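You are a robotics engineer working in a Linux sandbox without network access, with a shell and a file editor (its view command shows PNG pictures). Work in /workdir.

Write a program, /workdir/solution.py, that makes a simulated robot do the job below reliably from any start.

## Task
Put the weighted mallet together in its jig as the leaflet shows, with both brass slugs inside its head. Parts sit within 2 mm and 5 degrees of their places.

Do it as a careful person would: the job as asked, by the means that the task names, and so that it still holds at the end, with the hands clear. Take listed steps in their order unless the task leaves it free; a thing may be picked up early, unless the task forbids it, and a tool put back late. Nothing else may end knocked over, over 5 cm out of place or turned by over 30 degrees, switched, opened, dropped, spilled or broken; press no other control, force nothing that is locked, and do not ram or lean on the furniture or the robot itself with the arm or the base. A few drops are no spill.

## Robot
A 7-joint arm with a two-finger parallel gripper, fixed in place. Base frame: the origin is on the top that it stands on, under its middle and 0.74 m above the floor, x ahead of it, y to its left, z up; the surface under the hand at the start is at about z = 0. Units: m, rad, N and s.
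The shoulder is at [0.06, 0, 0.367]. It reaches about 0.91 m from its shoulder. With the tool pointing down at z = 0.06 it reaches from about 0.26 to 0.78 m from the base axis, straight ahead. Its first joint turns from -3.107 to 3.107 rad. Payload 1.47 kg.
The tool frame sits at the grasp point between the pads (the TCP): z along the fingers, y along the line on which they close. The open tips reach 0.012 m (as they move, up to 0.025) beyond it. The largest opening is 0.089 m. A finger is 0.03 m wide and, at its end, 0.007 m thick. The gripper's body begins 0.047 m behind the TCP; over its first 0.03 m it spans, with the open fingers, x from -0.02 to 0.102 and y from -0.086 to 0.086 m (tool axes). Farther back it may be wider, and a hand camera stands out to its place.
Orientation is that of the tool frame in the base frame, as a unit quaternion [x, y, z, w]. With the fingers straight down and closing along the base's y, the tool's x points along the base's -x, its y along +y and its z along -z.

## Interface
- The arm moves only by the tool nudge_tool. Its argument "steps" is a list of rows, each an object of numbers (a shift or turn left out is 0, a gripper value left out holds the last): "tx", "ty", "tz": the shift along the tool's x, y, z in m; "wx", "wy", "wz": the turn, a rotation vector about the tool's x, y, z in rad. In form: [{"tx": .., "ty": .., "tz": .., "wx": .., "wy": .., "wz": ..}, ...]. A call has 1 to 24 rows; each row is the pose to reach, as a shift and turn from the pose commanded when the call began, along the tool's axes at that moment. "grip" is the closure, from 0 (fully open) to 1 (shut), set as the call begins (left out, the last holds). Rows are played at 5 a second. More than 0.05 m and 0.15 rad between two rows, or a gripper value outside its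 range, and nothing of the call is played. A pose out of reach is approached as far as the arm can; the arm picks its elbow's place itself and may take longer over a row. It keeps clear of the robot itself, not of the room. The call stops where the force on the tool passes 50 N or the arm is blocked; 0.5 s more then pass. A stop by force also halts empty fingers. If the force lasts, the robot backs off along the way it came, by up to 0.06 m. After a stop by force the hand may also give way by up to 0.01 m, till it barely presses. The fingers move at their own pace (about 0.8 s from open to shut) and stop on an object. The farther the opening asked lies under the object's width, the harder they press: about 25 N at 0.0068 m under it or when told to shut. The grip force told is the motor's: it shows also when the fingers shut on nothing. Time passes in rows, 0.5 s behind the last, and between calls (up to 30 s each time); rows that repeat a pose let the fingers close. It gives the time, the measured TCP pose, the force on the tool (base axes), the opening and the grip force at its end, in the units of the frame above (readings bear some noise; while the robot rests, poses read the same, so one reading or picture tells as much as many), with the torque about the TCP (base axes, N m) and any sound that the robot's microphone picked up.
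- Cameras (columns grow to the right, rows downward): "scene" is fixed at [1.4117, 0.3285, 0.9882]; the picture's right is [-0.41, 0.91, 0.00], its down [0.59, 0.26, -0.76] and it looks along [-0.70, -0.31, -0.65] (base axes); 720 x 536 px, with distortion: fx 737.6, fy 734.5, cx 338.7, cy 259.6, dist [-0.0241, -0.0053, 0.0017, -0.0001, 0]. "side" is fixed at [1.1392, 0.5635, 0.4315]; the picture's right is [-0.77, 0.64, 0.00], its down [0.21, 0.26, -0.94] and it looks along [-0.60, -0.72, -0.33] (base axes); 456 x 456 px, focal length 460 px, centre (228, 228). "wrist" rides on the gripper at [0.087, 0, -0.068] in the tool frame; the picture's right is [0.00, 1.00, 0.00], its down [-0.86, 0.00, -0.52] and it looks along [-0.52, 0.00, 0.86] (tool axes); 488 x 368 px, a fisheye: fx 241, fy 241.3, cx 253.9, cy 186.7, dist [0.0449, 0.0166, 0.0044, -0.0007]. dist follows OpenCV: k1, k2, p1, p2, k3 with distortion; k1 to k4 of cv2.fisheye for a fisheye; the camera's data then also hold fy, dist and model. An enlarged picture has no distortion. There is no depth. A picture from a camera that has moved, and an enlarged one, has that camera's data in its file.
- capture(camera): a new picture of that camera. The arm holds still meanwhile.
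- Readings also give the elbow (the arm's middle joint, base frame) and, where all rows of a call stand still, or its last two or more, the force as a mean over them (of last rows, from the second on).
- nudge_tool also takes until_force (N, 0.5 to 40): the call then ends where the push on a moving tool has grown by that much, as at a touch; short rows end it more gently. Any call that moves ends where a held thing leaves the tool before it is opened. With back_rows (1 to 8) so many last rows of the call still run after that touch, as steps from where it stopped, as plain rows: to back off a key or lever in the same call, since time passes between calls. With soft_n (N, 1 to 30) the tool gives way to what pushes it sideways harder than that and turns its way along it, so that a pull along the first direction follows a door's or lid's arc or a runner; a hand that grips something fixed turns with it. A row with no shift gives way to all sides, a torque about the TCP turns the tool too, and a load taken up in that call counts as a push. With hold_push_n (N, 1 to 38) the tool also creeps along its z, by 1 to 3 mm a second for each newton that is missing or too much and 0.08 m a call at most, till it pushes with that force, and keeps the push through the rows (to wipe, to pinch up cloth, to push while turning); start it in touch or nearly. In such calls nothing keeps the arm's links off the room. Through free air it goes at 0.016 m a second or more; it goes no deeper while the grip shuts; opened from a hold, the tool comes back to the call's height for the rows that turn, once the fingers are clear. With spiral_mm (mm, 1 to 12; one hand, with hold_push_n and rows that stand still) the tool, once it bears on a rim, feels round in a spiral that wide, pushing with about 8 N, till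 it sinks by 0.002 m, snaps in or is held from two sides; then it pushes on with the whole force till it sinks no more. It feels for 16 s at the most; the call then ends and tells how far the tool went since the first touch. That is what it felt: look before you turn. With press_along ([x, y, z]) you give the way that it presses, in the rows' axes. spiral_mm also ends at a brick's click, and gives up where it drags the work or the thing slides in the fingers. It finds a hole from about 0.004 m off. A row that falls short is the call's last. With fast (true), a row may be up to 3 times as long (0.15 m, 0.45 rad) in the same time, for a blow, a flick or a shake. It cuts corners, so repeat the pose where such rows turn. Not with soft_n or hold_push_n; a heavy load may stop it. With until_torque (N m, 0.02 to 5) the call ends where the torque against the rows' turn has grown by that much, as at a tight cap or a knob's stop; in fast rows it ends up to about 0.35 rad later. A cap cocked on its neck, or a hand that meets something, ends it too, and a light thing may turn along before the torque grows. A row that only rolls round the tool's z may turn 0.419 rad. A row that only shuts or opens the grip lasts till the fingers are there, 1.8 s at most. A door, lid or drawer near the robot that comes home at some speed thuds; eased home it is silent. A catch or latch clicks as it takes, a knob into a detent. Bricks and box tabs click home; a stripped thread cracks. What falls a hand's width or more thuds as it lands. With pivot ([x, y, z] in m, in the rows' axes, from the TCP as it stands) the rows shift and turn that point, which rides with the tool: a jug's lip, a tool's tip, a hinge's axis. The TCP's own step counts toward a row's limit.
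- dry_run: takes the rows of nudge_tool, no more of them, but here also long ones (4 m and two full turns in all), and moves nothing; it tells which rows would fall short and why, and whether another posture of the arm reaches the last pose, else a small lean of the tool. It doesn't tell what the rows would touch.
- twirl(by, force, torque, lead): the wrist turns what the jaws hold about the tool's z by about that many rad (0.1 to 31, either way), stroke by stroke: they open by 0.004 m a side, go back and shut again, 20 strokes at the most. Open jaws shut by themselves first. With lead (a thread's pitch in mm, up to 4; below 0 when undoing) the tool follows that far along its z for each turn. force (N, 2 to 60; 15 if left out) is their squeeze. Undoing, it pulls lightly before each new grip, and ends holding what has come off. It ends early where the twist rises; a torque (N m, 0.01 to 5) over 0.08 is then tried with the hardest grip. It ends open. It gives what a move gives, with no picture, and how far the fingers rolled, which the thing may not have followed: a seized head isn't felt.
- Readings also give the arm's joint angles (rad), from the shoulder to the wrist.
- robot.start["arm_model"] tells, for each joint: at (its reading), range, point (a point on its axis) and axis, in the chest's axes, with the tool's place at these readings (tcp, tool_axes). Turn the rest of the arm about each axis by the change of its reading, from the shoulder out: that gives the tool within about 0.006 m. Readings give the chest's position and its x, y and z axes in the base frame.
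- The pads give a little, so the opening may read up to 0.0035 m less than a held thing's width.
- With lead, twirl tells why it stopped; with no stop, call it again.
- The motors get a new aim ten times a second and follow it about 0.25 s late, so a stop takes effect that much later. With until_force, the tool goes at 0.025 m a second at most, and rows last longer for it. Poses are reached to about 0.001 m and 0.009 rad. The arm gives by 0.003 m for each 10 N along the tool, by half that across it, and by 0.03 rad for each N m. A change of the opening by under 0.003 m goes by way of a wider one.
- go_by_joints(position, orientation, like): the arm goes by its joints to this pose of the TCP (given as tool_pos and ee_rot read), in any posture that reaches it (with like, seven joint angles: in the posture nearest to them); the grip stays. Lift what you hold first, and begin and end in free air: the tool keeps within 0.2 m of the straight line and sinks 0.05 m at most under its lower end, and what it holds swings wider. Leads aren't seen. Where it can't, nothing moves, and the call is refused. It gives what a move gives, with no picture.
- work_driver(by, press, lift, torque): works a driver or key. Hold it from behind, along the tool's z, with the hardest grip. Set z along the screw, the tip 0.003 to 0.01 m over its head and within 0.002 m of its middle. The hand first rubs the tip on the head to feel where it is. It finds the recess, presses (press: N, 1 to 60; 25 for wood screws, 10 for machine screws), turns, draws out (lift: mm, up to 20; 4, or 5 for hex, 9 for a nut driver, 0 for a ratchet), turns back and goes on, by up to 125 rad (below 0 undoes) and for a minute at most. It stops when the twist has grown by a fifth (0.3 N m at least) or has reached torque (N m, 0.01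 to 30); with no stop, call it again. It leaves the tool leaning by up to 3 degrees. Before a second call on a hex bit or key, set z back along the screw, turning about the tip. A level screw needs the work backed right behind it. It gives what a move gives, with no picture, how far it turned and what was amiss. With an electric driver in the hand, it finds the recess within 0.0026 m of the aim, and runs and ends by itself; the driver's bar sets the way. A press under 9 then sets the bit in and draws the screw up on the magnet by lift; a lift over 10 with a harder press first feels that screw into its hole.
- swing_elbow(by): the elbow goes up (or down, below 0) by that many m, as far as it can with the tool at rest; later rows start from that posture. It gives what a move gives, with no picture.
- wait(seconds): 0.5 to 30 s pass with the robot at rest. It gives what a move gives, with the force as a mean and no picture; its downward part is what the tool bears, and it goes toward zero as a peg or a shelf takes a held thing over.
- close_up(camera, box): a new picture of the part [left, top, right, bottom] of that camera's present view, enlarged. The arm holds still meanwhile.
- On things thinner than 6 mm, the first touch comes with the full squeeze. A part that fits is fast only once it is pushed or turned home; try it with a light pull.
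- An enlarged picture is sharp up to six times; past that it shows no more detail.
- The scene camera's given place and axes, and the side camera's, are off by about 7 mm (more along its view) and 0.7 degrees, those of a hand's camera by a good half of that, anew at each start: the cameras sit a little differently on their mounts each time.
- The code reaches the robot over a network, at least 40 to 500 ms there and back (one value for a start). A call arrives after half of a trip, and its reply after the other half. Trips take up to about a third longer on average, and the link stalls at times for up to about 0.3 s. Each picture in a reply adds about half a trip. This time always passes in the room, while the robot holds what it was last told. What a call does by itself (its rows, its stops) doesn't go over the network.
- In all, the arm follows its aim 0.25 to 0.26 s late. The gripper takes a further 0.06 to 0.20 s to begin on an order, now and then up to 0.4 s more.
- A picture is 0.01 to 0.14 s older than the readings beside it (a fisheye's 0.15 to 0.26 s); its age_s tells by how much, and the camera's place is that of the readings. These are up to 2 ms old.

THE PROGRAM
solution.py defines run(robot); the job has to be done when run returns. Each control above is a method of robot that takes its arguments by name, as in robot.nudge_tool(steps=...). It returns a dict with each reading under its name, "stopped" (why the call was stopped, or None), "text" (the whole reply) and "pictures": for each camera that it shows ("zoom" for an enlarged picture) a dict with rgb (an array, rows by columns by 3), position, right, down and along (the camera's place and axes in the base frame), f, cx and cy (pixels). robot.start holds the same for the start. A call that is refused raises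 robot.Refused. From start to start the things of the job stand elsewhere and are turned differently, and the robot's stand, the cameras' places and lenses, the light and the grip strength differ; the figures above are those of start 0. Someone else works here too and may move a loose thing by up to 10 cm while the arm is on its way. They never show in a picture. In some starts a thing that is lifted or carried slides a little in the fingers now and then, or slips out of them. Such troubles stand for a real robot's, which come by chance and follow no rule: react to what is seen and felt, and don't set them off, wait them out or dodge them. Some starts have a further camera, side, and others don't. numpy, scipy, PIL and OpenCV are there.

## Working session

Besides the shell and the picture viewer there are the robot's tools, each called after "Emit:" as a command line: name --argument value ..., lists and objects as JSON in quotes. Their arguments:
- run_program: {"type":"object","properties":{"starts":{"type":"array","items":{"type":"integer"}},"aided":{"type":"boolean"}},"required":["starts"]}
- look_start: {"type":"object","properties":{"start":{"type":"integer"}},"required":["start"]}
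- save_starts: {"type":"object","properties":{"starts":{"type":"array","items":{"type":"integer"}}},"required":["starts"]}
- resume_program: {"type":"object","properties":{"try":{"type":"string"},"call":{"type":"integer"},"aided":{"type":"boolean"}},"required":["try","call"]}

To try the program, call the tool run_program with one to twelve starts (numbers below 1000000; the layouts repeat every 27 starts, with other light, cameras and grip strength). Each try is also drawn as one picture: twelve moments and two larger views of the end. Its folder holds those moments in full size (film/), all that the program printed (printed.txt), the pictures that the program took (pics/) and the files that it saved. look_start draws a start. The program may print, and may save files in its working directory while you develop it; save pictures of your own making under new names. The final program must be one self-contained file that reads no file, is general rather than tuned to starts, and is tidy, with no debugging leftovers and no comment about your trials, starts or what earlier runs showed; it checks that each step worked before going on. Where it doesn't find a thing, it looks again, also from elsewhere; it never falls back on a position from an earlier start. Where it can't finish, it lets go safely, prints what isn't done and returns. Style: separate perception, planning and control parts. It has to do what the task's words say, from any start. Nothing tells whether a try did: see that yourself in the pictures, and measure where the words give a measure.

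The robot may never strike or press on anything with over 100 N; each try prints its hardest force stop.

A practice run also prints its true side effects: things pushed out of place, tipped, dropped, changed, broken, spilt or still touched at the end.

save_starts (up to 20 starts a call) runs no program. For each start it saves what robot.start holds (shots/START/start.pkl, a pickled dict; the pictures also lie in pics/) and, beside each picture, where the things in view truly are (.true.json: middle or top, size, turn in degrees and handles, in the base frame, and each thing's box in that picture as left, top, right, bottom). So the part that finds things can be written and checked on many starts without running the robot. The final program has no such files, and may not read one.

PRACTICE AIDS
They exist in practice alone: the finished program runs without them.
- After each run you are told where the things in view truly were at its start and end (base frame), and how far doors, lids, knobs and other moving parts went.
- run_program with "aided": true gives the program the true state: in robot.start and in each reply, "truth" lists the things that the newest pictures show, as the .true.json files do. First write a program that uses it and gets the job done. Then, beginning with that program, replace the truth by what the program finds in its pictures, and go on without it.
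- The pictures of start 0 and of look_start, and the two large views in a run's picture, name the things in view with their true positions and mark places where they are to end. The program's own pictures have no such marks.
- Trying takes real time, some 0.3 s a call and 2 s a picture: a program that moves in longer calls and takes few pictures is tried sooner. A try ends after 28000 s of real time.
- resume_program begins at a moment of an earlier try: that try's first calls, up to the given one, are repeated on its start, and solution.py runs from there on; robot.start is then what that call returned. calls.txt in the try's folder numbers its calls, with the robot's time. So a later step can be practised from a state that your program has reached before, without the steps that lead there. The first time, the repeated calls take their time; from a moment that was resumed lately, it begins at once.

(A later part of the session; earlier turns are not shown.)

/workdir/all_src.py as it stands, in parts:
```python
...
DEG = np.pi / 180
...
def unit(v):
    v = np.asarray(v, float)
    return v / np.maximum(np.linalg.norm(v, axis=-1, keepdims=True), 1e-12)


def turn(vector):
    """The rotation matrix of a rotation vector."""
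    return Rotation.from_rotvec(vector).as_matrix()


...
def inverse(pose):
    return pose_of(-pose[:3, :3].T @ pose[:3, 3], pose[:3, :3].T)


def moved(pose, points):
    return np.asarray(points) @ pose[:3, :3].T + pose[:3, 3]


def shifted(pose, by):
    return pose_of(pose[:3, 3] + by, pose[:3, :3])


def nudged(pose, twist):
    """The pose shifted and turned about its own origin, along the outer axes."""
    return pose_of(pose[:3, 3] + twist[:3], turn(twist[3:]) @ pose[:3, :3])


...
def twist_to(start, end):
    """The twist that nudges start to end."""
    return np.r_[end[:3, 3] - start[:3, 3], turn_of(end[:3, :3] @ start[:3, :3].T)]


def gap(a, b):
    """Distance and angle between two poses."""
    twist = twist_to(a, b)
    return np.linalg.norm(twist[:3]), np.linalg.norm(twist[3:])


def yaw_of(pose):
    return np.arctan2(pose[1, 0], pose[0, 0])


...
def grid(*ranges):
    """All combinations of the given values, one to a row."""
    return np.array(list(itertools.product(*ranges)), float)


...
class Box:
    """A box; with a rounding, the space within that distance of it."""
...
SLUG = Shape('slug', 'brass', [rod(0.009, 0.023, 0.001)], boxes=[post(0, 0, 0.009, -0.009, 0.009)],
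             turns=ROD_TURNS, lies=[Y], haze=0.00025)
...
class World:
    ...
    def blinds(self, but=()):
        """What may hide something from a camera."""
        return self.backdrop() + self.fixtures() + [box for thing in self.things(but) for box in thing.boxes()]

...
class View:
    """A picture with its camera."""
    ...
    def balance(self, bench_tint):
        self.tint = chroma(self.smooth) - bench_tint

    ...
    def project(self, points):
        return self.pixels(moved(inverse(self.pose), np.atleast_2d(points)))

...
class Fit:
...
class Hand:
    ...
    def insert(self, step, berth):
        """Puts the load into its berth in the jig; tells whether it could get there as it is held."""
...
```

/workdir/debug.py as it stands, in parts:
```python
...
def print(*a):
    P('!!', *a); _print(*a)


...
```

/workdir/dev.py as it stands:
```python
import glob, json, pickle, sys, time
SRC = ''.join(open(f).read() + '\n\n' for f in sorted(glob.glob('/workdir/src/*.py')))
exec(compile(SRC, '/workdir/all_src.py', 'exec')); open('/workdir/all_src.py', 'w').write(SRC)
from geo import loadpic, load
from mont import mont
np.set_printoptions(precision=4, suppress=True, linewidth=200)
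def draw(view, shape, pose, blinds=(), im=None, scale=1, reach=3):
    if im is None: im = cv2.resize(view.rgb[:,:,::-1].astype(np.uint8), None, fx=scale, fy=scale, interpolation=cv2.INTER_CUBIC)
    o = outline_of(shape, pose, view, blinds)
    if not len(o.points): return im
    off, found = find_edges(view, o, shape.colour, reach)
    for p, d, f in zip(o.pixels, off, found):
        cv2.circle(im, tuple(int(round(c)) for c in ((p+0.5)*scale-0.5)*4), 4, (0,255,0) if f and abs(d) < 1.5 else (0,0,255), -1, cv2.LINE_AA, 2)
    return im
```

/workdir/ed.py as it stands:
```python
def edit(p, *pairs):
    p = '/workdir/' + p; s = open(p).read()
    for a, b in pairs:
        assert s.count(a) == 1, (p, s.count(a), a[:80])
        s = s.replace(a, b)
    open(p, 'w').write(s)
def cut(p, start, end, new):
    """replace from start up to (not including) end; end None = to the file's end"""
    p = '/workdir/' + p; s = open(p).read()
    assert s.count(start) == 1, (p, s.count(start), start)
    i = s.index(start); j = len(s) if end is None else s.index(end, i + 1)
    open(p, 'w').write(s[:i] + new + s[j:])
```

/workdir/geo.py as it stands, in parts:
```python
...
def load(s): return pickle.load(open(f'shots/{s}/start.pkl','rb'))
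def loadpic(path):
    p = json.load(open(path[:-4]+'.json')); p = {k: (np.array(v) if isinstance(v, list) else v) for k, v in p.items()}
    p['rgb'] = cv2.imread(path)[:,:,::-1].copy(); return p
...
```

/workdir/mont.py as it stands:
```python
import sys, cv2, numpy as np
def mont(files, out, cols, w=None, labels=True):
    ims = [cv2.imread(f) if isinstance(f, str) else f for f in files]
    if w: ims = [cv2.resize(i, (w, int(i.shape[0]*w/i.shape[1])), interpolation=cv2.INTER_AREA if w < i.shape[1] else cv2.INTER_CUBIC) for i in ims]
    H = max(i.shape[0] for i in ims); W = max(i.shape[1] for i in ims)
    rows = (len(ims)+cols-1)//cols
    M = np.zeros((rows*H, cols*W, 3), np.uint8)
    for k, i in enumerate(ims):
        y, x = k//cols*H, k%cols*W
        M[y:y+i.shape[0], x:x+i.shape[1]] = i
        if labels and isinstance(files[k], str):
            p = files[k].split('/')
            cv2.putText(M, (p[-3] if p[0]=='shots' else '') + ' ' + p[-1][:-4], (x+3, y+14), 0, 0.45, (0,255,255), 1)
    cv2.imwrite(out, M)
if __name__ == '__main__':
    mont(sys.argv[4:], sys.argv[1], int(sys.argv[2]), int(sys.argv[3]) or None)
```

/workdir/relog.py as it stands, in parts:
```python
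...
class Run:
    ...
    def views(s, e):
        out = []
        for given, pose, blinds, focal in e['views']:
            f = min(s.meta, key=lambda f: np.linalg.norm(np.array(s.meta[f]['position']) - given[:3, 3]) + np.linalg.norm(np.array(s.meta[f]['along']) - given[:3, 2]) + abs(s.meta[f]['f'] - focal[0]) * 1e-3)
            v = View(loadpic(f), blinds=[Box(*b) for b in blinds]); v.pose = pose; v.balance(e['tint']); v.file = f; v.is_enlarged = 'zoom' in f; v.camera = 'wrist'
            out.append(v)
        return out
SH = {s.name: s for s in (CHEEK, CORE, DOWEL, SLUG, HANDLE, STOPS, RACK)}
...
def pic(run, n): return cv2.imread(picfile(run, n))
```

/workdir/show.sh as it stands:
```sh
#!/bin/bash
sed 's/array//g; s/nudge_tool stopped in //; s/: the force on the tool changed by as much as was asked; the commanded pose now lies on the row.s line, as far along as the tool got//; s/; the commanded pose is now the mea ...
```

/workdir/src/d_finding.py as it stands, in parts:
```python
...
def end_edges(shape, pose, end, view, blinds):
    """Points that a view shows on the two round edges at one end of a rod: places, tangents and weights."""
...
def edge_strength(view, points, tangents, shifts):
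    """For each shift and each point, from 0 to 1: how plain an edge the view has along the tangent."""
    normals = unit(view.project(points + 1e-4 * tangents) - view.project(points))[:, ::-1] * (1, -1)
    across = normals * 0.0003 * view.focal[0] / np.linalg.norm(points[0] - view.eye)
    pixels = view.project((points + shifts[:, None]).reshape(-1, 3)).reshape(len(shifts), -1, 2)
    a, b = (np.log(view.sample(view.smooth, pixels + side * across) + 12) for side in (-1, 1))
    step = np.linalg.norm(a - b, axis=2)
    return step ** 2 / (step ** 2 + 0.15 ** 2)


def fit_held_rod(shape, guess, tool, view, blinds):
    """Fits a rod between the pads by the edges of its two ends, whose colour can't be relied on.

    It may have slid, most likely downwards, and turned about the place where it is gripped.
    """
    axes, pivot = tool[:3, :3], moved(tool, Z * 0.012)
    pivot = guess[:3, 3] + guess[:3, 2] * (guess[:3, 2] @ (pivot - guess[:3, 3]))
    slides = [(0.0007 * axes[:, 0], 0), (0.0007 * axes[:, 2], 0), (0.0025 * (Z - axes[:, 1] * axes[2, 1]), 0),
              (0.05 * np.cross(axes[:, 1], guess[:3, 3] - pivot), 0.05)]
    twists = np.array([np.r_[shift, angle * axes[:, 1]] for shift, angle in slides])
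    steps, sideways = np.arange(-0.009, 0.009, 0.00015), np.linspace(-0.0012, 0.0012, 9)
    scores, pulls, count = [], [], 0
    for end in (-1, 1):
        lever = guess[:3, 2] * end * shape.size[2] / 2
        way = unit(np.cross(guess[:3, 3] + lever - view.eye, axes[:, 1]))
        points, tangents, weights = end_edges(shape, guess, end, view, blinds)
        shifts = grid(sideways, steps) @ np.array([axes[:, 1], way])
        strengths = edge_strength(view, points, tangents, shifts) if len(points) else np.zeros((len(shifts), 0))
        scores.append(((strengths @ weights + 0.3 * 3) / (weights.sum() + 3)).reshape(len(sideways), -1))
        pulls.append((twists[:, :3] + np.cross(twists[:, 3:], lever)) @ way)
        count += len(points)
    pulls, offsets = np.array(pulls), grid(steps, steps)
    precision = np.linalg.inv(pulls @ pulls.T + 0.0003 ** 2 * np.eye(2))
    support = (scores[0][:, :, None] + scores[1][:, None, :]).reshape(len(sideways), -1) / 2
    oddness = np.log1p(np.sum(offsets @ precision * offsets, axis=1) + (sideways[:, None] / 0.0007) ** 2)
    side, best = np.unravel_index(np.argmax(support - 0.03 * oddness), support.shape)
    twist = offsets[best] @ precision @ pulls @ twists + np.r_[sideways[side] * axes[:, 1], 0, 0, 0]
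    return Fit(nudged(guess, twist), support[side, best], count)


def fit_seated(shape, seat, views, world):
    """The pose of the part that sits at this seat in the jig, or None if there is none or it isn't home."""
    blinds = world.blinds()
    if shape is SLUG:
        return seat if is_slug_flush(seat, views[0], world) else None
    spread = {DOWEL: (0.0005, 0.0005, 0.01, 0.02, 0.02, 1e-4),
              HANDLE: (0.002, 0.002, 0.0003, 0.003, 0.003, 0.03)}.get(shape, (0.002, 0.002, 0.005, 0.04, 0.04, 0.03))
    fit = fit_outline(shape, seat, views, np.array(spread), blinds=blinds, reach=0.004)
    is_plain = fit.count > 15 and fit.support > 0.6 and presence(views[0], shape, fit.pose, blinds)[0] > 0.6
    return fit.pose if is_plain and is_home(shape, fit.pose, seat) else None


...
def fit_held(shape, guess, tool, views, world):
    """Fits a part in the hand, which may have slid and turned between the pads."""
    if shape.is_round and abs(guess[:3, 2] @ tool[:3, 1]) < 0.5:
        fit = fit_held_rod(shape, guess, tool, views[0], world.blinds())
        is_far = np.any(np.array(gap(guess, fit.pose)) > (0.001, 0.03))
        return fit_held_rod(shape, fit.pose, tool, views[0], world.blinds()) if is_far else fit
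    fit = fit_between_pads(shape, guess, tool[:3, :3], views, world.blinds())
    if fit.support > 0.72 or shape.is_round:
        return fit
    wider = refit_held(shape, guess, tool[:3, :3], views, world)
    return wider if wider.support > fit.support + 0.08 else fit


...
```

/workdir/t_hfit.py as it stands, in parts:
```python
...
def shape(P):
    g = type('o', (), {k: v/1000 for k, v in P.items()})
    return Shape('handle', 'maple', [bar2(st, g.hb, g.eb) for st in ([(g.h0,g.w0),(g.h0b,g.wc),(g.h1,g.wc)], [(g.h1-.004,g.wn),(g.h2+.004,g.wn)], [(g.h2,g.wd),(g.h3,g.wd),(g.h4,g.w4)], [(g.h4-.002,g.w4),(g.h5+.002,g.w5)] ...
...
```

View /workdir/v/tv.png

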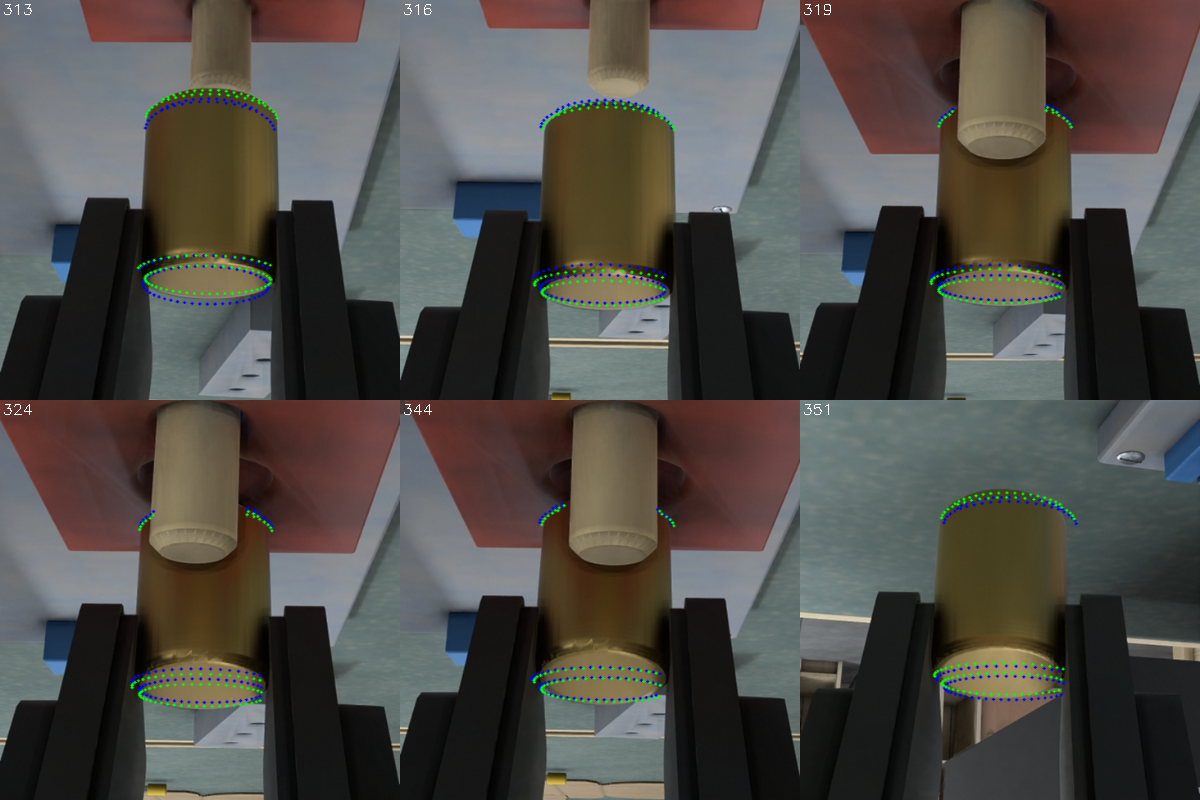

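```bash
cd /workdir && cat > /tmp/e2.py <<'E'
import sys; sys.path.insert(0, '/workdir')
from ed import *
cut('src/d_finding.py', 'def fit_held_rod', 'def fit_seated', '''def fit_held_rod(shape, guess, tool, view, blinds):
    """Fits a rod between the pads by the edges of its two ends, whose colour can't be relied on.

    It may have slid, most likely downwards, and turned about the place where it is gripped.
    """
    middle, axis, across = guess[:3, 3], guess[:3, 2], tool[:3, 1]
    lever = axis * (axis @ (middle - moved(tool, Z * 0.012)))
    way, up = unit(np.cross(middle - view.eye, across)), Z - across * across[2]
    slide = way + 12 * up * (up @ way)
    steps = grid(np.linspace(-0.0012, 0.0012, 7), np.linspace(-0.007, 0.007, 71))
    shifts = steps @ np.array([across, slide / (slide @ way)])
    oddness = np.log1p(np.sum((steps / (0.0007, 0.001)) ** 2, axis=1))
    best, highest = Fit(guess), -np.inf
    for angle in np.linspace(-0.0085, 0.0085, 43) / shape.size[2]:
        pose = nudged(guess, np.r_[turn(across * angle) @ lever - lever, across * angle])
        ends = [end_edges(shape, pose, end, view, blinds) for end in (-1, 1)]
        support = np.mean([(edge_strength(view, points, tangents, shifts) @ weights + 0.9) / (weights.sum() + 3)
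                           for points, tangents, weights in ends], axis=0)
        merit = support - ODD * oddness - ODD2 * np.log1p((angle / 0.015) ** 2)
        if merit.max() > highest:
            k, highest = merit.argmax(), merit.max()
            best = Fit(shifted(pose, shifts[k]), support[k], sum(len(points) for points, _, _ in ends))
    return best


ODD, ODD2 = 0.03, 0.02


''')
edit('src/d_finding.py', ('''    normals = unit(view.project(points + 1e-4 * tangents) - view.project(points))[:, ::-1] * (1, -1)
''', '''    if not len(points):
        return np.zeros((len(shifts), 0))
    normals = unit(view.project(points + 1e-4 * tangents) - view.project(points))[:, ::-1] * (1, -1)
'''),
('''        fit = fit_held_rod(shape, guess, tool, views[0], world.blinds())
        is_far = np.any(np.array(gap(guess, fit.pose)) > (0.001, 0.03))
        return fit_held_rod(shape, fit.pose, tool, views[0], world.blinds()) if is_far else fit
''', '''        return fit_held_rod(shape, guess, tool, views[0], world.blinds())
'''))
E
python3 /tmp/e2.py; cat > t_rod2.py <<'E'
# each logged look at a held rod: error of its lower end and tilt against the truth, from the grasp's guess
from relog import *
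import dev
cases = []
for name in [f'017_start{s}' for s in (2,6,8,10,12,13,14,15,16,17,18,19)]:
    r = Run(name); base = None
    for e in r.log:
        if e['tag'] == 'measure': base = None; k = 0
        if e['tag'] == 'held' and e['shape'] in ('dowel', 'slug'):
            k += 1
            if base is None: base = inverse(e['tool']) @ e['guess']
            t = min([t for t in e['truth'] if t['name'].endswith(e['shape'])], key=lambda t: np.linalg.norm(t['centre'] - e['pose'][:3, 3]))
            v = r.views(e)[0]
            cases.append(dict(name=name, n=e['n'], k=k, shape=e['shape'], base=base, tool=e['tool'], old=e['pose'], file=v.file, pose=v.pose, blinds=e['views'][0][2], tint=e['tint'], world=e['world'], centre=np.array(t['centre']), tilt=t.get('tilt') or 0))
pickle.dump(cases, open('rodcases.pkl', 'wb')); print(len(cases))
E
python3 t_rod2.py; cat > t_rod3.py <<'E'
from relog import *
import dev
cases = pickle.load(open('rodcases.pkl', 'rb')); rows = []; t0 = time.time()
tilt = lambda p: np.arccos(min(abs(p[2, 2]), 1)) / DEG
for c in cases:
    if c['k'] > 6: continue
    v = View(loadpic(c['file']), blinds=[Box(*b) for b in c['blinds']]); v.pose = c['pose']; v.balance(c['tint']); sh = SH[c['shape']]
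    g = c['tool'] @ c['base']; f = fit_held_rod(sh, g, c['tool'], v, [Box(*b) for b in c['world']])
    errs = [np.linalg.norm((p[:3, 3] - c['centre'])[:2]) * 1e3 for p in (g, c['old'], f.pose)]; ts = [abs(tilt(p) - c['tilt']) for p in (g, c['old'], f.pose)]
    rows.append(np.r_[sh is SLUG, errs, ts, f.support])
    if errs[2] > 1.8 or ts[2] > 2.5 or ts[0] > 2.5 or f.support < 0.5:
        print(c['name'][9:], c['n'], c['shape'], 'tool %.0f' % (np.arccos(-c['tool'][2, 2]) / DEG), 'err guess/old/new', np.round(errs, 1), 'tilt true', c['tilt'], 'guess %.1f old %.1f new %.1f' % tuple(tilt(p) for p in (g, c['old'], f.pose)), 'sup %.2f' % f.support, (twist_to(c['base'], inverse(c['tool']) @ f.pose)[[0, 1, 2, 4]] * 1e3).round(1))
rows = np.array(rows)
for s in (0, 1): R = rows[rows[:, 0] == s][:, 1:]; print('slug' if s else 'dowel', len(R), 'rms', np.sqrt((R ** 2).mean(0)).round(2))
print('s per fit', (time.time() - t0) / len(rows))
E
python3 t_rod3.py
```

```text
155
6 117 dowel tool 70 err guess/old/new [0.8 0.8 1. ] tilt true 179 guess 0.3 old 0.6 new 0.5 sup 0.80 [-3.1 -0.8  0.5 -7.2]
6 120 dowel tool 70 err guess/old/new [0.6 0.4 0.5] tilt true 179 guess 0.4 old 0.1 new 0.4 sup 0.81 [-2.7 -0.4  0.5  0. ]
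6 123 dowel tool 70 err guess/old/new [0.7 0.7 0.5] tilt true 179 guess 0.2 old 0.1 new 0.2 sup 0.85 [-2.7 -0.4  0.5  0. ]
12 288 slug tool 43 err guess/old/new [0.8 1.2 2. ] tilt true 2 guess 2.5 old 1.7 new 4.6 sup 0.83 [  1.6   0.   -2.1 123.2]
12 324 slug tool 37 err guess/old/new [0.4 3.1 0.7] tilt true 11 guess 6.6 old 0.4 new 6.6 sup 0.74 [ 0.   0.4  0.  -0. ]
12 329 slug tool 37 err guess/old/new [0.2 3.1 0.5] tilt true 13 guess 6.6 old 0.4 new 6.6 sup 0.72 [ 0.   0.4  0.  -0. ]
12 334 slug tool 37 err guess/old/new [0.5 3.3 0.3] tilt true 14 guess 6.6 old 0.4 new 8.6 sup 0.74 [ -0.6   0.4   0.3 -35.2]
15 259 slug tool 50 err guess/old/new [0.5 0.5 0.9] tilt true 0 guess 0.2 old 0.2 new 4.2 sup 0.75 [ -0.2   0.   -0.4 -70.4]
15 262 slug tool 50 err guess/old/new [0.9 0.4 2. ] tilt true 0 guess 0.2 old 1.0 new 4.9 sup 0.83 [ -0.5   0.4  -0.9 -88. ]
19 96 dowel tool 41 err guess/old/new [ 1.  15.7  0.8] tilt true 17 guess 10.9 old 16.8 new 12.6 sup 0.79 [ -1.3   0.4  -0.4 -28.9]
19 367 slug tool 60 err guess/old/new [0.8 1.1 1.3] tilt true 178 guess 0.2 old 0.2 new 0.2 sup 0.84 [-0.8 -0.8  0.2  0. ]
19 387 slug tool 0 err guess/old/new [0.8 0.4 0.4] tilt true 179 guess 0.1 old 1.7 new 1.0 sup 0.80 [ 0.4  0.4  2.6 17.6]
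19 390 slug tool 2 err guess/old/new [1.4 1.1 1.3] tilt true 179 guess 1.8 old 0.7 new 0.8 sup 0.83 [ 0.5  0.8  2.3 17.6]
dowel 105 rms [ 0.66  1.81  0.68 30.22 30.27 30.2   0.81]
slug 47 rms [ 0.66  1.24  0.88 45.   45.04 45.01  0.81]
s per fit 1.105190490421496
```

```bash
cd /workdir && ./show.sh 017_start19 150 | grep -B12 -A12 -m1 'dowel is not seen'; python3 - <<'E'
import pickle, numpy as np
cases = pickle.load(open('/workdir/rodcases.pkl', 'rb'))
for c in cases:
    g = c['tool'] @ c['base']; e = (g[:3, 3] - c['centre']) * 1e3
    if np.abs(e).max() > 1.6: print(c['name'][9:], c['n'], c['shape'], c['k'], e.round(1), c['tilt'])
E
python3 t_v.py 017_start19 93 96 99
```

```text
64 113s held sup 0.95 n 404 0.2 0. 0.5 -0.8 e -0.3 -0.3 0.6
68 118s held sup 0.95 n 384 -0.1 -0.1 -0.4 -4. e -0.9 0. 0.4
68 118s release at -0.3 0.3 20.4 F -0.4 -0.4 4.5
72 123s seated cheek True sup 0.96 n 405 -0. -0.5 0.2 0.8 -0.1 3.4
78 141s measure True sup 1.00 n 81 e -0.4 0.5 0. 
84 153s take dowel True tilt 30 w 10.5 cost 1.0 
88 159s held sup 0.85 n 103 0.2 0.3 -0.1 9. e -0.3 0.3 -0. 
91 163s held sup 0.86 n 106 5.2 -0.9 -2. 184.7 e 3.1 -4.2 0.6
93 167s stop row 9 F -0.2 0.7 -0.5
96 169s held sup 0.82 n 81 6.8 0.9 -6.4 289.6 e 7.3 -14. -1.6
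98 175s release at -20.7 -40. 45. F 2.7 -4.7 8.5
101 178s seated dowel False sup 0.00 n 0 0. 0. 0. 0. 0. 0.
101 178s !! front right dowel: the dowel is not seen to be home
106 185s seated dowel False sup 0.55 n 66 -1.2 -0.4 2.2 40.1 -86.8 -0. 
107 185s seated dowel False sup 0.00 n 65 0. 0. 0. 0. 0. 0.
108 185s seated dowel False sup 0.00 n 64 0. 0. 0. 0. 0. 0.
109 185s seated dowel False sup 0.00 n 64 0. 0. 0. 0. 0. 0.
113 192s seated dowel False sup 0.00 n 67 0. 0. 0. 0. 0. 0.
114 192s seated dowel False sup 0.13 n 70 0.5 -0.5 -5.1 13.5 12.3 0. 
115 192s seated dowel False sup 0.00 n 62 0. 0. 0. 0. 0. 0.
116 192s seated dowel False sup 0.00 n 83 0. 0. 0. 0. 0. 0.
121 202s seated dowel False sup 0.00 n 82 0. 0. 0. 0. 0. 0.
122 202s seated dowel False sup 0.26 n 87 0. -0. -0.1 391. 5.4 -0.2
123 202s seated dowel False sup 0.00 n 79 0. 0. 0. 0. 0. 0.
124 202s seated dowel False sup 0.00 n 82 0. 0. 0. 0. 0. 0.
19 387 slug 1 [0.2 0.8 2.5] 179
19 390 slug 2 [-0.   1.4  2.1] 179
96 held fit tilt 16.8 true 17 err tool [12.9896  0.6953 -9.022 ] tool tilt 41
```

View /workdir/v/tv.png

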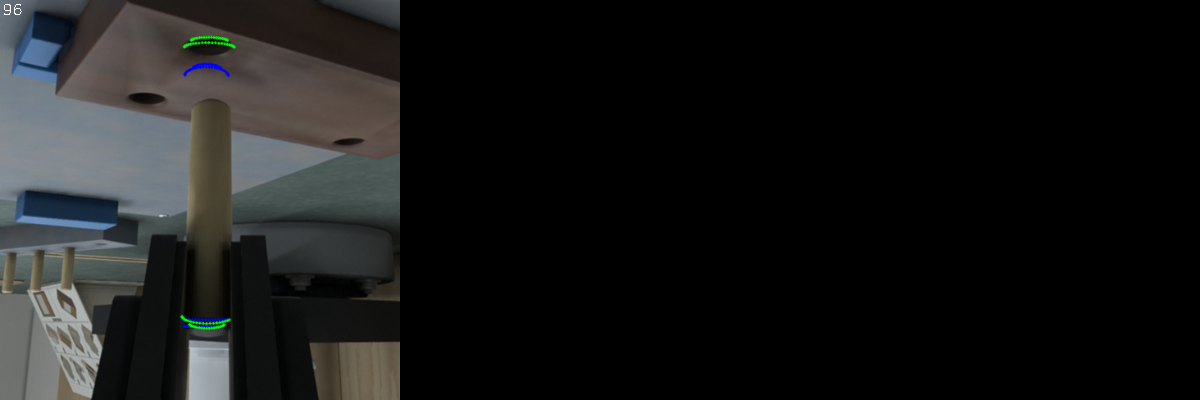

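```bash
cd /workdir && cat > t_sl2.py <<'E'
from relog import *
import collections
cnt = collections.Counter()
for d in sorted(glob.glob('runs/01[367]_start*')):
    name = d[5:]
    try: log = pickle.load(open(d + '/log.pkl', 'rb'))
    except Exception: continue
    base = None; k = 0
    for e in log:
        if e['tag'] == 'measure': base = None; k = 0
        if e['tag'] == 'held':
            k += 1
            if k > 2: continue
            if base is None: base = inverse(e['tool']) @ e['guess']; cnt[e['shape']] += 1
            ts = [t for t in e['truth'] if t['name'].endswith(e['shape'])]
            if not ts: continue
            g = e['tool'] @ base; t = min(ts, key=lambda t: np.linalg.norm(t['centre'] - g[:3, 3]))
            err = (t['centre'] - g[:3, 3]) * 1e3; tl = t.get('tilt') or 0; tl = min(tl, 180 - tl); gt = np.arccos(min(abs(g[2, 2]), 1)) / DEG
            if np.linalg.norm(err) > 2.2 or abs(tl - gt) > 2: print(name, e['n'], e['shape'], k, 'moved', err.round(1), 'tilt true', tl, 'guess %.1f' % gt)
print(cnt)
E
python3 t_sl2.py; grep -c "has left the fingers" runs/01[367]_start*/dbg.txt | grep -v ':0' | tr '\n' ' '; grep -h "has left the fingers" runs/01[367]_start*/dbg.txt | sed 's/.*!! //' | sort | uniq -c
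```

```text
013_start2 234 core 1 moved [  1.5  -1.9 -13.1] tilt true 0 guess 32.9
013_start2 237 core 2 moved [  1.   -1.6 -13.4] tilt true 0 guess 33.4
013_start2 507 cheek 1 moved [  2.7   2.4 -17.6] tilt true 0 guess 22.6
013_start2 511 cheek 2 moved [  2.6   2.5 -17.3] tilt true 0 guess 22.6
016_start11 231 core 1 moved [-1.3  0.4 -1.6] tilt true 3 guess 0.3
016_start11 234 core 2 moved [ 0.   0.4 -2.1] tilt true 0 guess 3.2
016_start11 387 cheek 1 moved [-23.6 -22.8 -23.6] tilt true 0 guess 12.6
016_start11 391 cheek 2 moved [-23.4 -22.8 -23.2] tilt true 1 guess 13.1
016_start3 295 handle 1 moved [ 7.   0.8 -9.2] tilt true 5 guess 1.0
016_start4 93 cheek 1 moved [-0.9 -0.5 -5.9] tilt true 0 guess 0.3
016_start4 97 cheek 2 moved [-0.5 -0.4 -5.2] tilt true 0 guess 0.3
016_start4 268 core 1 moved [-0.4  0.9 -2.2] tilt true 3 guess 0.1
016_start4 271 core 2 moved [-1.1  0.7 -1.5] tilt true 0 guess 3.7
016_start9 223 core 1 moved [ -0.   -3.1 -11.3] tilt true 1 guess 31.6
016_start9 226 core 2 moved [ -0.5  -3.  -12.1] tilt true 0 guess 31.5
017_start12 188 core 1 moved [ -0.4   0.  -14.9] tilt true 15 guess 0.0
017_start16 615 core 1 moved [-1.8  0.1 -3.1] tilt true 1 guess 0.2
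017_start16 618 core 2 moved [-1.5  0.  -3.2] tilt true 0 guess 1.3
017_start19 387 slug 1 moved [-0.2 -0.8 -2.5] tilt true 1 guess 0.1
017_start19 390 slug 2 moved [ 0.  -1.4 -2.1] tilt true 1 guess 1.8
017_start6 55 cheek 1 moved [-0.5  0.1 -3.6] tilt true 1 guess 0.2
017_start6 59 cheek 2 moved [-0.1  0.4 -3.3] tilt true 0 guess 0.3
017_start6 361 handle 2 moved [-0.6 -0.6 -5.8] tilt true 0 guess 0.2
Counter({'dowel': 87, 'cheek': 42, 'core': 40, 'slug': 40, 'handle': 25})
runs/016_start11/dbg.txt:1 runs/016_start4/dbg.txt:1 runs/016_start8/dbg.txt:1 runs/017_start12/dbg.txt:2 runs/017_start16/dbg.txt:2 runs/017_start19/dbg.txt:2 runs/017_start6/dbg.txt:3 runs/017_start8/dbg.txt:1       3 front right dowel: the dowel has left the fingers
      2 handle: the handle has left the fingers
      1 left slug: the slug has left the fingers
      4 lower cheek: the cheek has left the fingers
      1 right core: the core has left the fingers
      1 right slug: the slug has left the fingers
      1 upper cheek: the cheek has left the fingers
```

```bash
cd /workdir && ./show.sh 017_start16 130 | grep -n -E '!!|fallen|detour|take |seated (handle|core|slug)' | grep -v 'seated.*False' | cut -c1-130 | head -50; ./show.sh 017_start16 120 | sed -n '/take handle True/,$p' | head -30;  ./show.sh 017_start16 120 | tail -28
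```

```text
13:57 83s take cheek True tilt 0 w 56.0 cost 0.1 
20:85 113s take dowel True tilt 10 w 10.0 cost 1.3 
22:87 117s !! front right dowel: the dowel has left the fingers
24:88 119s !! front right dowel: the arm was stopped the held thing left the tool
38:127 152s fallen dowel False sup 0.53 n 172 jig 170.8 -333.6 -2.7 tilt 90 e -7.3 58.8 -7.7 true tilt 90 cpu 5.1
39:132 165s fallen dowel True sup 0.72 n 243 jig 174.2 -334.1 -2.1 tilt 90 e -10.6 59.2 -7.1 true tilt 90 cpu 5.5
40:132 165s detour dowel False cpu 1
43:144 199s take dowel True tilt 20 w 9.9 cost 0.8 
46:146 203s !! front right dowel: the dowel has left the fingers
48:147 204s !! front right dowel: the arm was stopped the held thing left the tool
62:189 247s fallen dowel False sup 0.44 n 209 jig 258. -332.7 -3. tilt 90 e -94.4 58.2 -8. true tilt 90 cpu 3.8
63:193 254s fallen dowel False sup 0.31 n 286 jig 258.1 -332.9 -1.9 tilt 90 e -94.5 58.4 -6.9 true tilt 90 cpu 3.8
64:205 270s fallen dowel True sup 0.57 n 214 jig 93.6 -333.9 -0.2 tilt 89 e 69.9 58.7 -5.2 true tilt 90 cpu 3.2
65:205 270s detour dowel False cpu 0
66:205 270s detour dowel False cpu 0
69:217 300s take dowel True tilt 20 w 9.9 cost 1.0 
74:229 315s detour dowel False cpu 0
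75:229 315s detour dowel False cpu 0
77:241 339s take dowel True tilt 20 w 9.8 cost 1.0 
82:253 355s detour dowel False cpu 1
83:253 355s detour dowel False cpu 0
84:253 355s !! front left dowel: there is no way to take the dowel
85:253 355s detour dowel False cpu 1
86:253 355s !! front left dowel: there is no way to take the dowel
89:269 381s fallen dowel True sup 0.96 n 209 jig -91.7 -3.5 5. tilt 90 e 0.1 0.7 0. true tilt 90 cpu 4.6
92:280 401s take dowel True tilt 20 w 9.9 cost 0.5 
98:311 438s fallen dowel False sup 0.22 n 157 jig 161. -335.1 -2. tilt 85 e 2.6 60.2 -7. true tilt 90 cpu 5.5
99:316 452s fallen dowel False sup 0.51 n 235 jig 158.3 -333.8 -2. tilt 88 e 5.2 58.9 -7. true tilt 90 cpu 6.1
100:331 475s fallen dowel False sup 0.10 n 159 jig 209.9 -199.4 18.1 tilt 81 e -46.8 -75.3 13.1 true tilt 90 cpu 3.9
101:336 487s fallen dowel False sup 0.09 n 174 jig 214.3 -195. 19. tilt 82 e -51.3 -79.7 14. true tilt 90 cpu 4.8
102:351 510s fallen dowel False sup 0.28 n 157 jig 183.3 -269.9 5. tilt 90 e -20. -4.9 0. true tilt 90 cpu 3.7
103:355 518s fallen dowel False sup 0.27 n 207 jig 185.5 -269.3 5. tilt 90 e -22.2 -5.5 0. true tilt 90 cpu 5.8
105:372 543s fallen dowel False sup 0.15 n 140 jig 198. -189. 22.8 tilt 81 e -35. -85.8 17.8 true tilt 90 cpu 5.0
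106:377 553s fallen dowel False sup 0.12 n 239 jig 201.4 -202.7 29.1 tilt 79 e -38.3 -72.1 24.1 true tilt 90 cpu 6.2
107:392 576s fallen dowel False sup 0.16 n 208 jig 241.4 -233.8 43.2 tilt 33 e -78.2 -40.8 38.2 true tilt 90 cpu 6.2
108:399 590s fallen dowel False sup 0.11 n 181 jig 221.2 -213.8 30.3 tilt 11 e -58.1 -60.9 25.3 true tilt 90 cpu 6.4
111:415 619s fallen dowel False sup 0.00 n 0 jig -100.9 110.9 5. tilt 0 e 81.9 -72.7 -35. true tilt 0 cpu 0.4
112:419 624s fallen dowel False sup 0.00 n 0 jig -112. 194.9 13. tilt 81 e 92.7 -156.7 -27. true tilt 0 cpu 5.2
114:436 647s fallen dowel False sup 0.19 n 89 jig 208.6 -226.2 25.6 tilt 78 e -45.4 -48.6 20.6 true tilt 90 cpu 4.6
115:440 656s fallen dowel False sup 0.15 n 105 jig 224.9 -226.7 18.4 tilt 55 e -61.8 -47.9 13.4 true tilt 90 cpu 6.0
124:478 709s fallen dowel False sup 0.49 n 150 jig 345.3 -332.3 -2.9 tilt 90 e -181.7 58. -7.9 true tilt 90 cpu 4.6
125:482 718s fallen dowel False sup 0.37 n 205 jig 352.3 -332.4 -3.7 tilt 90 e -188.8 58.1 -8.7 true tilt 90 cpu 5.5
128:501 748s fallen dowel False sup 0.00 n 59 jig -275.9 123.9 9.6 tilt 88 e 256.9 -86.3 -30.4 true tilt 0 cpu 3.9
129:505 755s fallen dowel False sup 0.10 n 119 jig -271.6 115.3 11.6 tilt 61 e 252.5 -77.8 -28.4 true tilt 0 cpu 4.6
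139:550 823s fallen dowel True sup 0.77 n 161 jig 163.3 -275.6 5. tilt 90 e 0.1 0.7 -0. true tilt 90 cpu 3.2
142:561 841s take dowel True tilt 20 w 10.1 cost 0.6 
148:586 880s take core True tilt 30 w 47.7 cost 1.1 
153:600 898s seated core True sup 0.95 n 244 0.1 0.2 -0.5 -3. 1.7 12.4
155:611 914s take core True tilt 0 w 48.1 cost 1.1 
161:628 932s seated core True sup 0.87 n 312 0.7 0.1 -0.1 -0.8 -0.2 -1.1
702 1033s take handle True tilt 20 w 27.2 cost 0.8 
707 1038s held sup 0.98 n 245 0.9 0.5 -0.7 1.2 e -0.3 0.7 0.4
711 1040s held sup 0.98 n 246 1.3 0.2 -0.3 1.1 e -0.6 0.4 -0.2
713 1043s stop row 6 F -0.1 0.3 -1.1
715 1043s held sup 0.98 n 242 0.5 0. -0.5 -21.2 e -1.9 0.3 0.3
719 1045s held sup 0.97 n 239 0.4 -0.1 -0.3 -0.7 e -1.7 0.4 0. 
721 1049s stop row 7 F 0.5 0.7 -1.9
723 1049s held sup 0.97 n 237 0.2 -0.3 -0.2 -26.5 e -2.6 0.8 -0.1
727 1051s held sup 0.97 n 235 -0.2 0.3 -0. -1.7 e -2.8 0.5 0.4
729 1054s stop row 6 F 0.3 -0.2 0.1
731 1054s held sup 0.97 n 229 0. -0.1 -0. -17.3 e -2.7 0.5 0.5
735 1057s held sup 0.97 n 230 0.1 -0.1 -0.1 -0.1 e -2.3 0.4 0.3
737 1060s stop row 6 F 0.0 1.1 -1.7
739 1060s held sup 0.97 n 228 0. -0.2 -0.2 -14.8 e -1.9 0.5 0.8
743 1063s held sup 0.97 n 225 0.2 0.3 0.2 0.3 e -1.7 1. 0.7
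745 1066s stop row 6 F 0.4 0.0 -1.3
747 1066s held sup 0.97 n 228 -0.3 -0.2 -0.1 -16.6 e -2.4 0.1 0.4
751 1068s held sup 0.97 n 224 0.2 0. -0.1 0.7 e -2.4 0.7 0.4
753 1072s stop row 6 F -0.3 0.5 -1.0
755 1072s held sup 0.97 n 226 -0.1 0. -0.1 -25.4 e -2.1 0.8 0.9
756 1073s !! handle: the handle does not go in
761 1076s held sup 0.97 n 225 0.5 0.1 0.2 -1.7 e -2.6 0.3 -0.1
765 1078s held sup 0.97 n 226 -0.2 -0.3 -0.3 -0.5 e -2.7 0.7 0.5
767 1082s stop row 7 F 0.2 1.1 -1.7
769 1082s held sup 0.96 n 227 -0.2 0.1 -0.1 -34.7 e -1.4 0.6 0.1
773 1084s held sup 0.92 n 224 0.3 -0.1 -0.5 -3.2 e -2.2 0.2 0.4
775 1087s stop row 6 F 0.5 0.0 -2.1
777 1087s held sup 1.00 n 218 0.1 -0.3 0.4 -15.3 e -2.1 0.3 0.1
781 1089s held sup 0.96 n 224 0. 0.5 0. 0.8 e -1.7 0.8 0.8
783 1092s stop row 6 F 0.7 0.6 -1.4
1026 1266s !! handle: the handle does not go in
1031 1270s held sup 0.97 n 200 -0.6 0.1 1.2 13. e -0.2 1.3 -2.3
1035 1271s held sup 0.99 n 202 -0. -0.3 -0.7 -6.5 e 0.1 0.4 -0.7
1037 1274s stop row 6 F 0.8 -0.5 -0.9
1039 1274s held sup 0.99 n 203 0.2 -0.2 -0.5 -8.3 e 0.4 0.4 -0.4
1043 1277s held sup 0.99 n 203 0.2 0.6 0.1 0.9 e -0.3 0.8 -0.7
1045 1280s stop row 7 F 1.0 0.4 -0.9
1047 1280s held sup 0.99 n 203 -0.1 -0.3 -0.5 -1.7 e 0.3 1.3 -0.6
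1051 1283s held sup 0.99 n 203 -0. -0. 0.1 2.1 e -0.2 0.9 -1. 
1053 1286s stop row 5 F 0.6 -0.6 -1.7
1055 1286s held sup 0.98 n 204 0. 0.1 -0.2 -3. e 0.6 0.3 -0.4
1059 1288s held sup 0.99 n 203 0. -0.2 0.3 0.7 e 0.3 1. -0.5
1061 1292s stop row 7 F -0.2 0.2 -1.2
1063 1292s held sup 0.99 n 203 0.2 -0.2 -0.2 1.4 e -0.2 0.8 -0.7
1067 1294s held sup 0.99 n 203 -0.2 0.5 0.2 -1.6 e 0.3 1.2 -0.4
1071 1300s held sup 0.96 n 205 -0.1 -0.2 -1. -5.6 e 0.6 1. 0. 
1072 1301s release at 102. -0.7 40. F -0.6 -0.9 0.3
1076 1304s seated handle True sup 0.98 n 244 -0.5 0.6 0.1 0. 0.9 1.8
1081 1310s measure True sup 0.90 n 428 e 0.3 0.7 -0. 
1087 1320s take cheek True tilt 0 w 55.8 cost 0.3 
1091 1323s held sup 0.80 n 415 -0. -0.2 -0. -1.4 e 0.2 0.7 0.1
1095 1325s held sup 0.84 n 414 -0. -0.1 -0.2 -1.3 e 0.7 0.4 -0.3
1099 1330s refit sup 0.68
1099 1330s held sup 0.67 n 277 0.2 -0.2 -0. -2.9 e 0.4 -0.1 0.4
1099 1330s release at -0.1 -0.4 60.4 F 1. -0.6 2.2
1103 1336s seated cheek True sup 0.64 n 334 -0.2 0. 0.9 7.7 3.2 1.9
1107 1342s !! The mallet is put together.
1107 1342s end real 2034 cpu 340
```

```bash
cd /workdir && python3 - <<'E'
from relog import *
R = Run('017_start16')
for e in R.log:
    if e['n'] in (711, 715, 1035, 1039, 1067, 1071):
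        print(e['n'], [(t['name'][-6:], np.round(np.array(t['centre']) * 1e3, 1).tolist(), t.get('turn'), t.get('tilt')) for t in e['truth'] if t['name'][-4:] in ('core', 'ndle') or (t['name'].endswith('cheek') and t['centre'][2] > 0.015)], 'fit yaw %.2f' % (yaw_of(e['pose']) / DEG))
print(R.log[-1]['truth'][0])
ims = [cv2.resize(pic('017_start16', n), (488, 368)) for n in (710, 714, 1038, 127, 351, 550)]
cv2.imwrite('v/tv.png', np.vstack([np.hstack(ims[:3]), np.hstack(ims[3:])]))
E
```

```text
711 [(' cheek', [470.0, -225.0, 20.0], None, 0), ('t core', [469.0, -187.0, 40.0], None, 0), ('t core', [470.0, -262.0, 40.0], None, 0), ('handle', [368.0, -225.0, 69.0], None, 0)] fit yaw 179.91
715 [(' cheek', [470.0, -225.0, 20.0], None, 0), ('t core', [469.0, -187.0, 40.0], None, 0), ('t core', [470.0, -262.0, 40.0], None, 0), ('handle', [370.0, -225.0, 63.0], None, 1)] fit yaw 179.54
1035 [(' cheek', [470.0, -225.0, 20.0], None, 0), ('t core', [470.0, -187.0, 40.0], None, 0), ('t core', [470.0, -262.0, 40.0], None, 0), ('handle', [369.0, -225.0, 72.0], None, 1)] fit yaw 179.76
1039 [(' cheek', [470.0, -225.0, 20.0], None, 0), ('t core', [470.0, -187.0, 40.0], None, 0), ('t core', [470.0, -262.0, 40.0], None, 0), ('handle', [369.0, -224.0, 62.0], None, 1)] fit yaw 179.78
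1067 [(' cheek', [470.0, -225.0, 20.0], None, 0), ('t core', [470.0, -186.0, 40.0], None, 0), ('t core', [470.0, -262.0, 40.0], None, 0), ('handle', [369.0, -225.0, 70.0], None, 0)] fit yaw -179.89
1071 [(' cheek', [470.0, -225.0, 20.0], None, 0), ('t core', [469.0, -186.0, 40.0], None, 0), ('t core', [469.0, -264.0, 40.0], None, 0), ('handle', [367.0, -226.0, 41.0], None, 0)] fit yaw 179.67
{'name': 'mallet cheek', 'centre': [0.47, -0.225, 0.02], 'size': [0.056, 0.125, 0.016], 'yaw': -180.0, 'tilt': 0, 'foot_top_z': [0.012, 0.028]}
```

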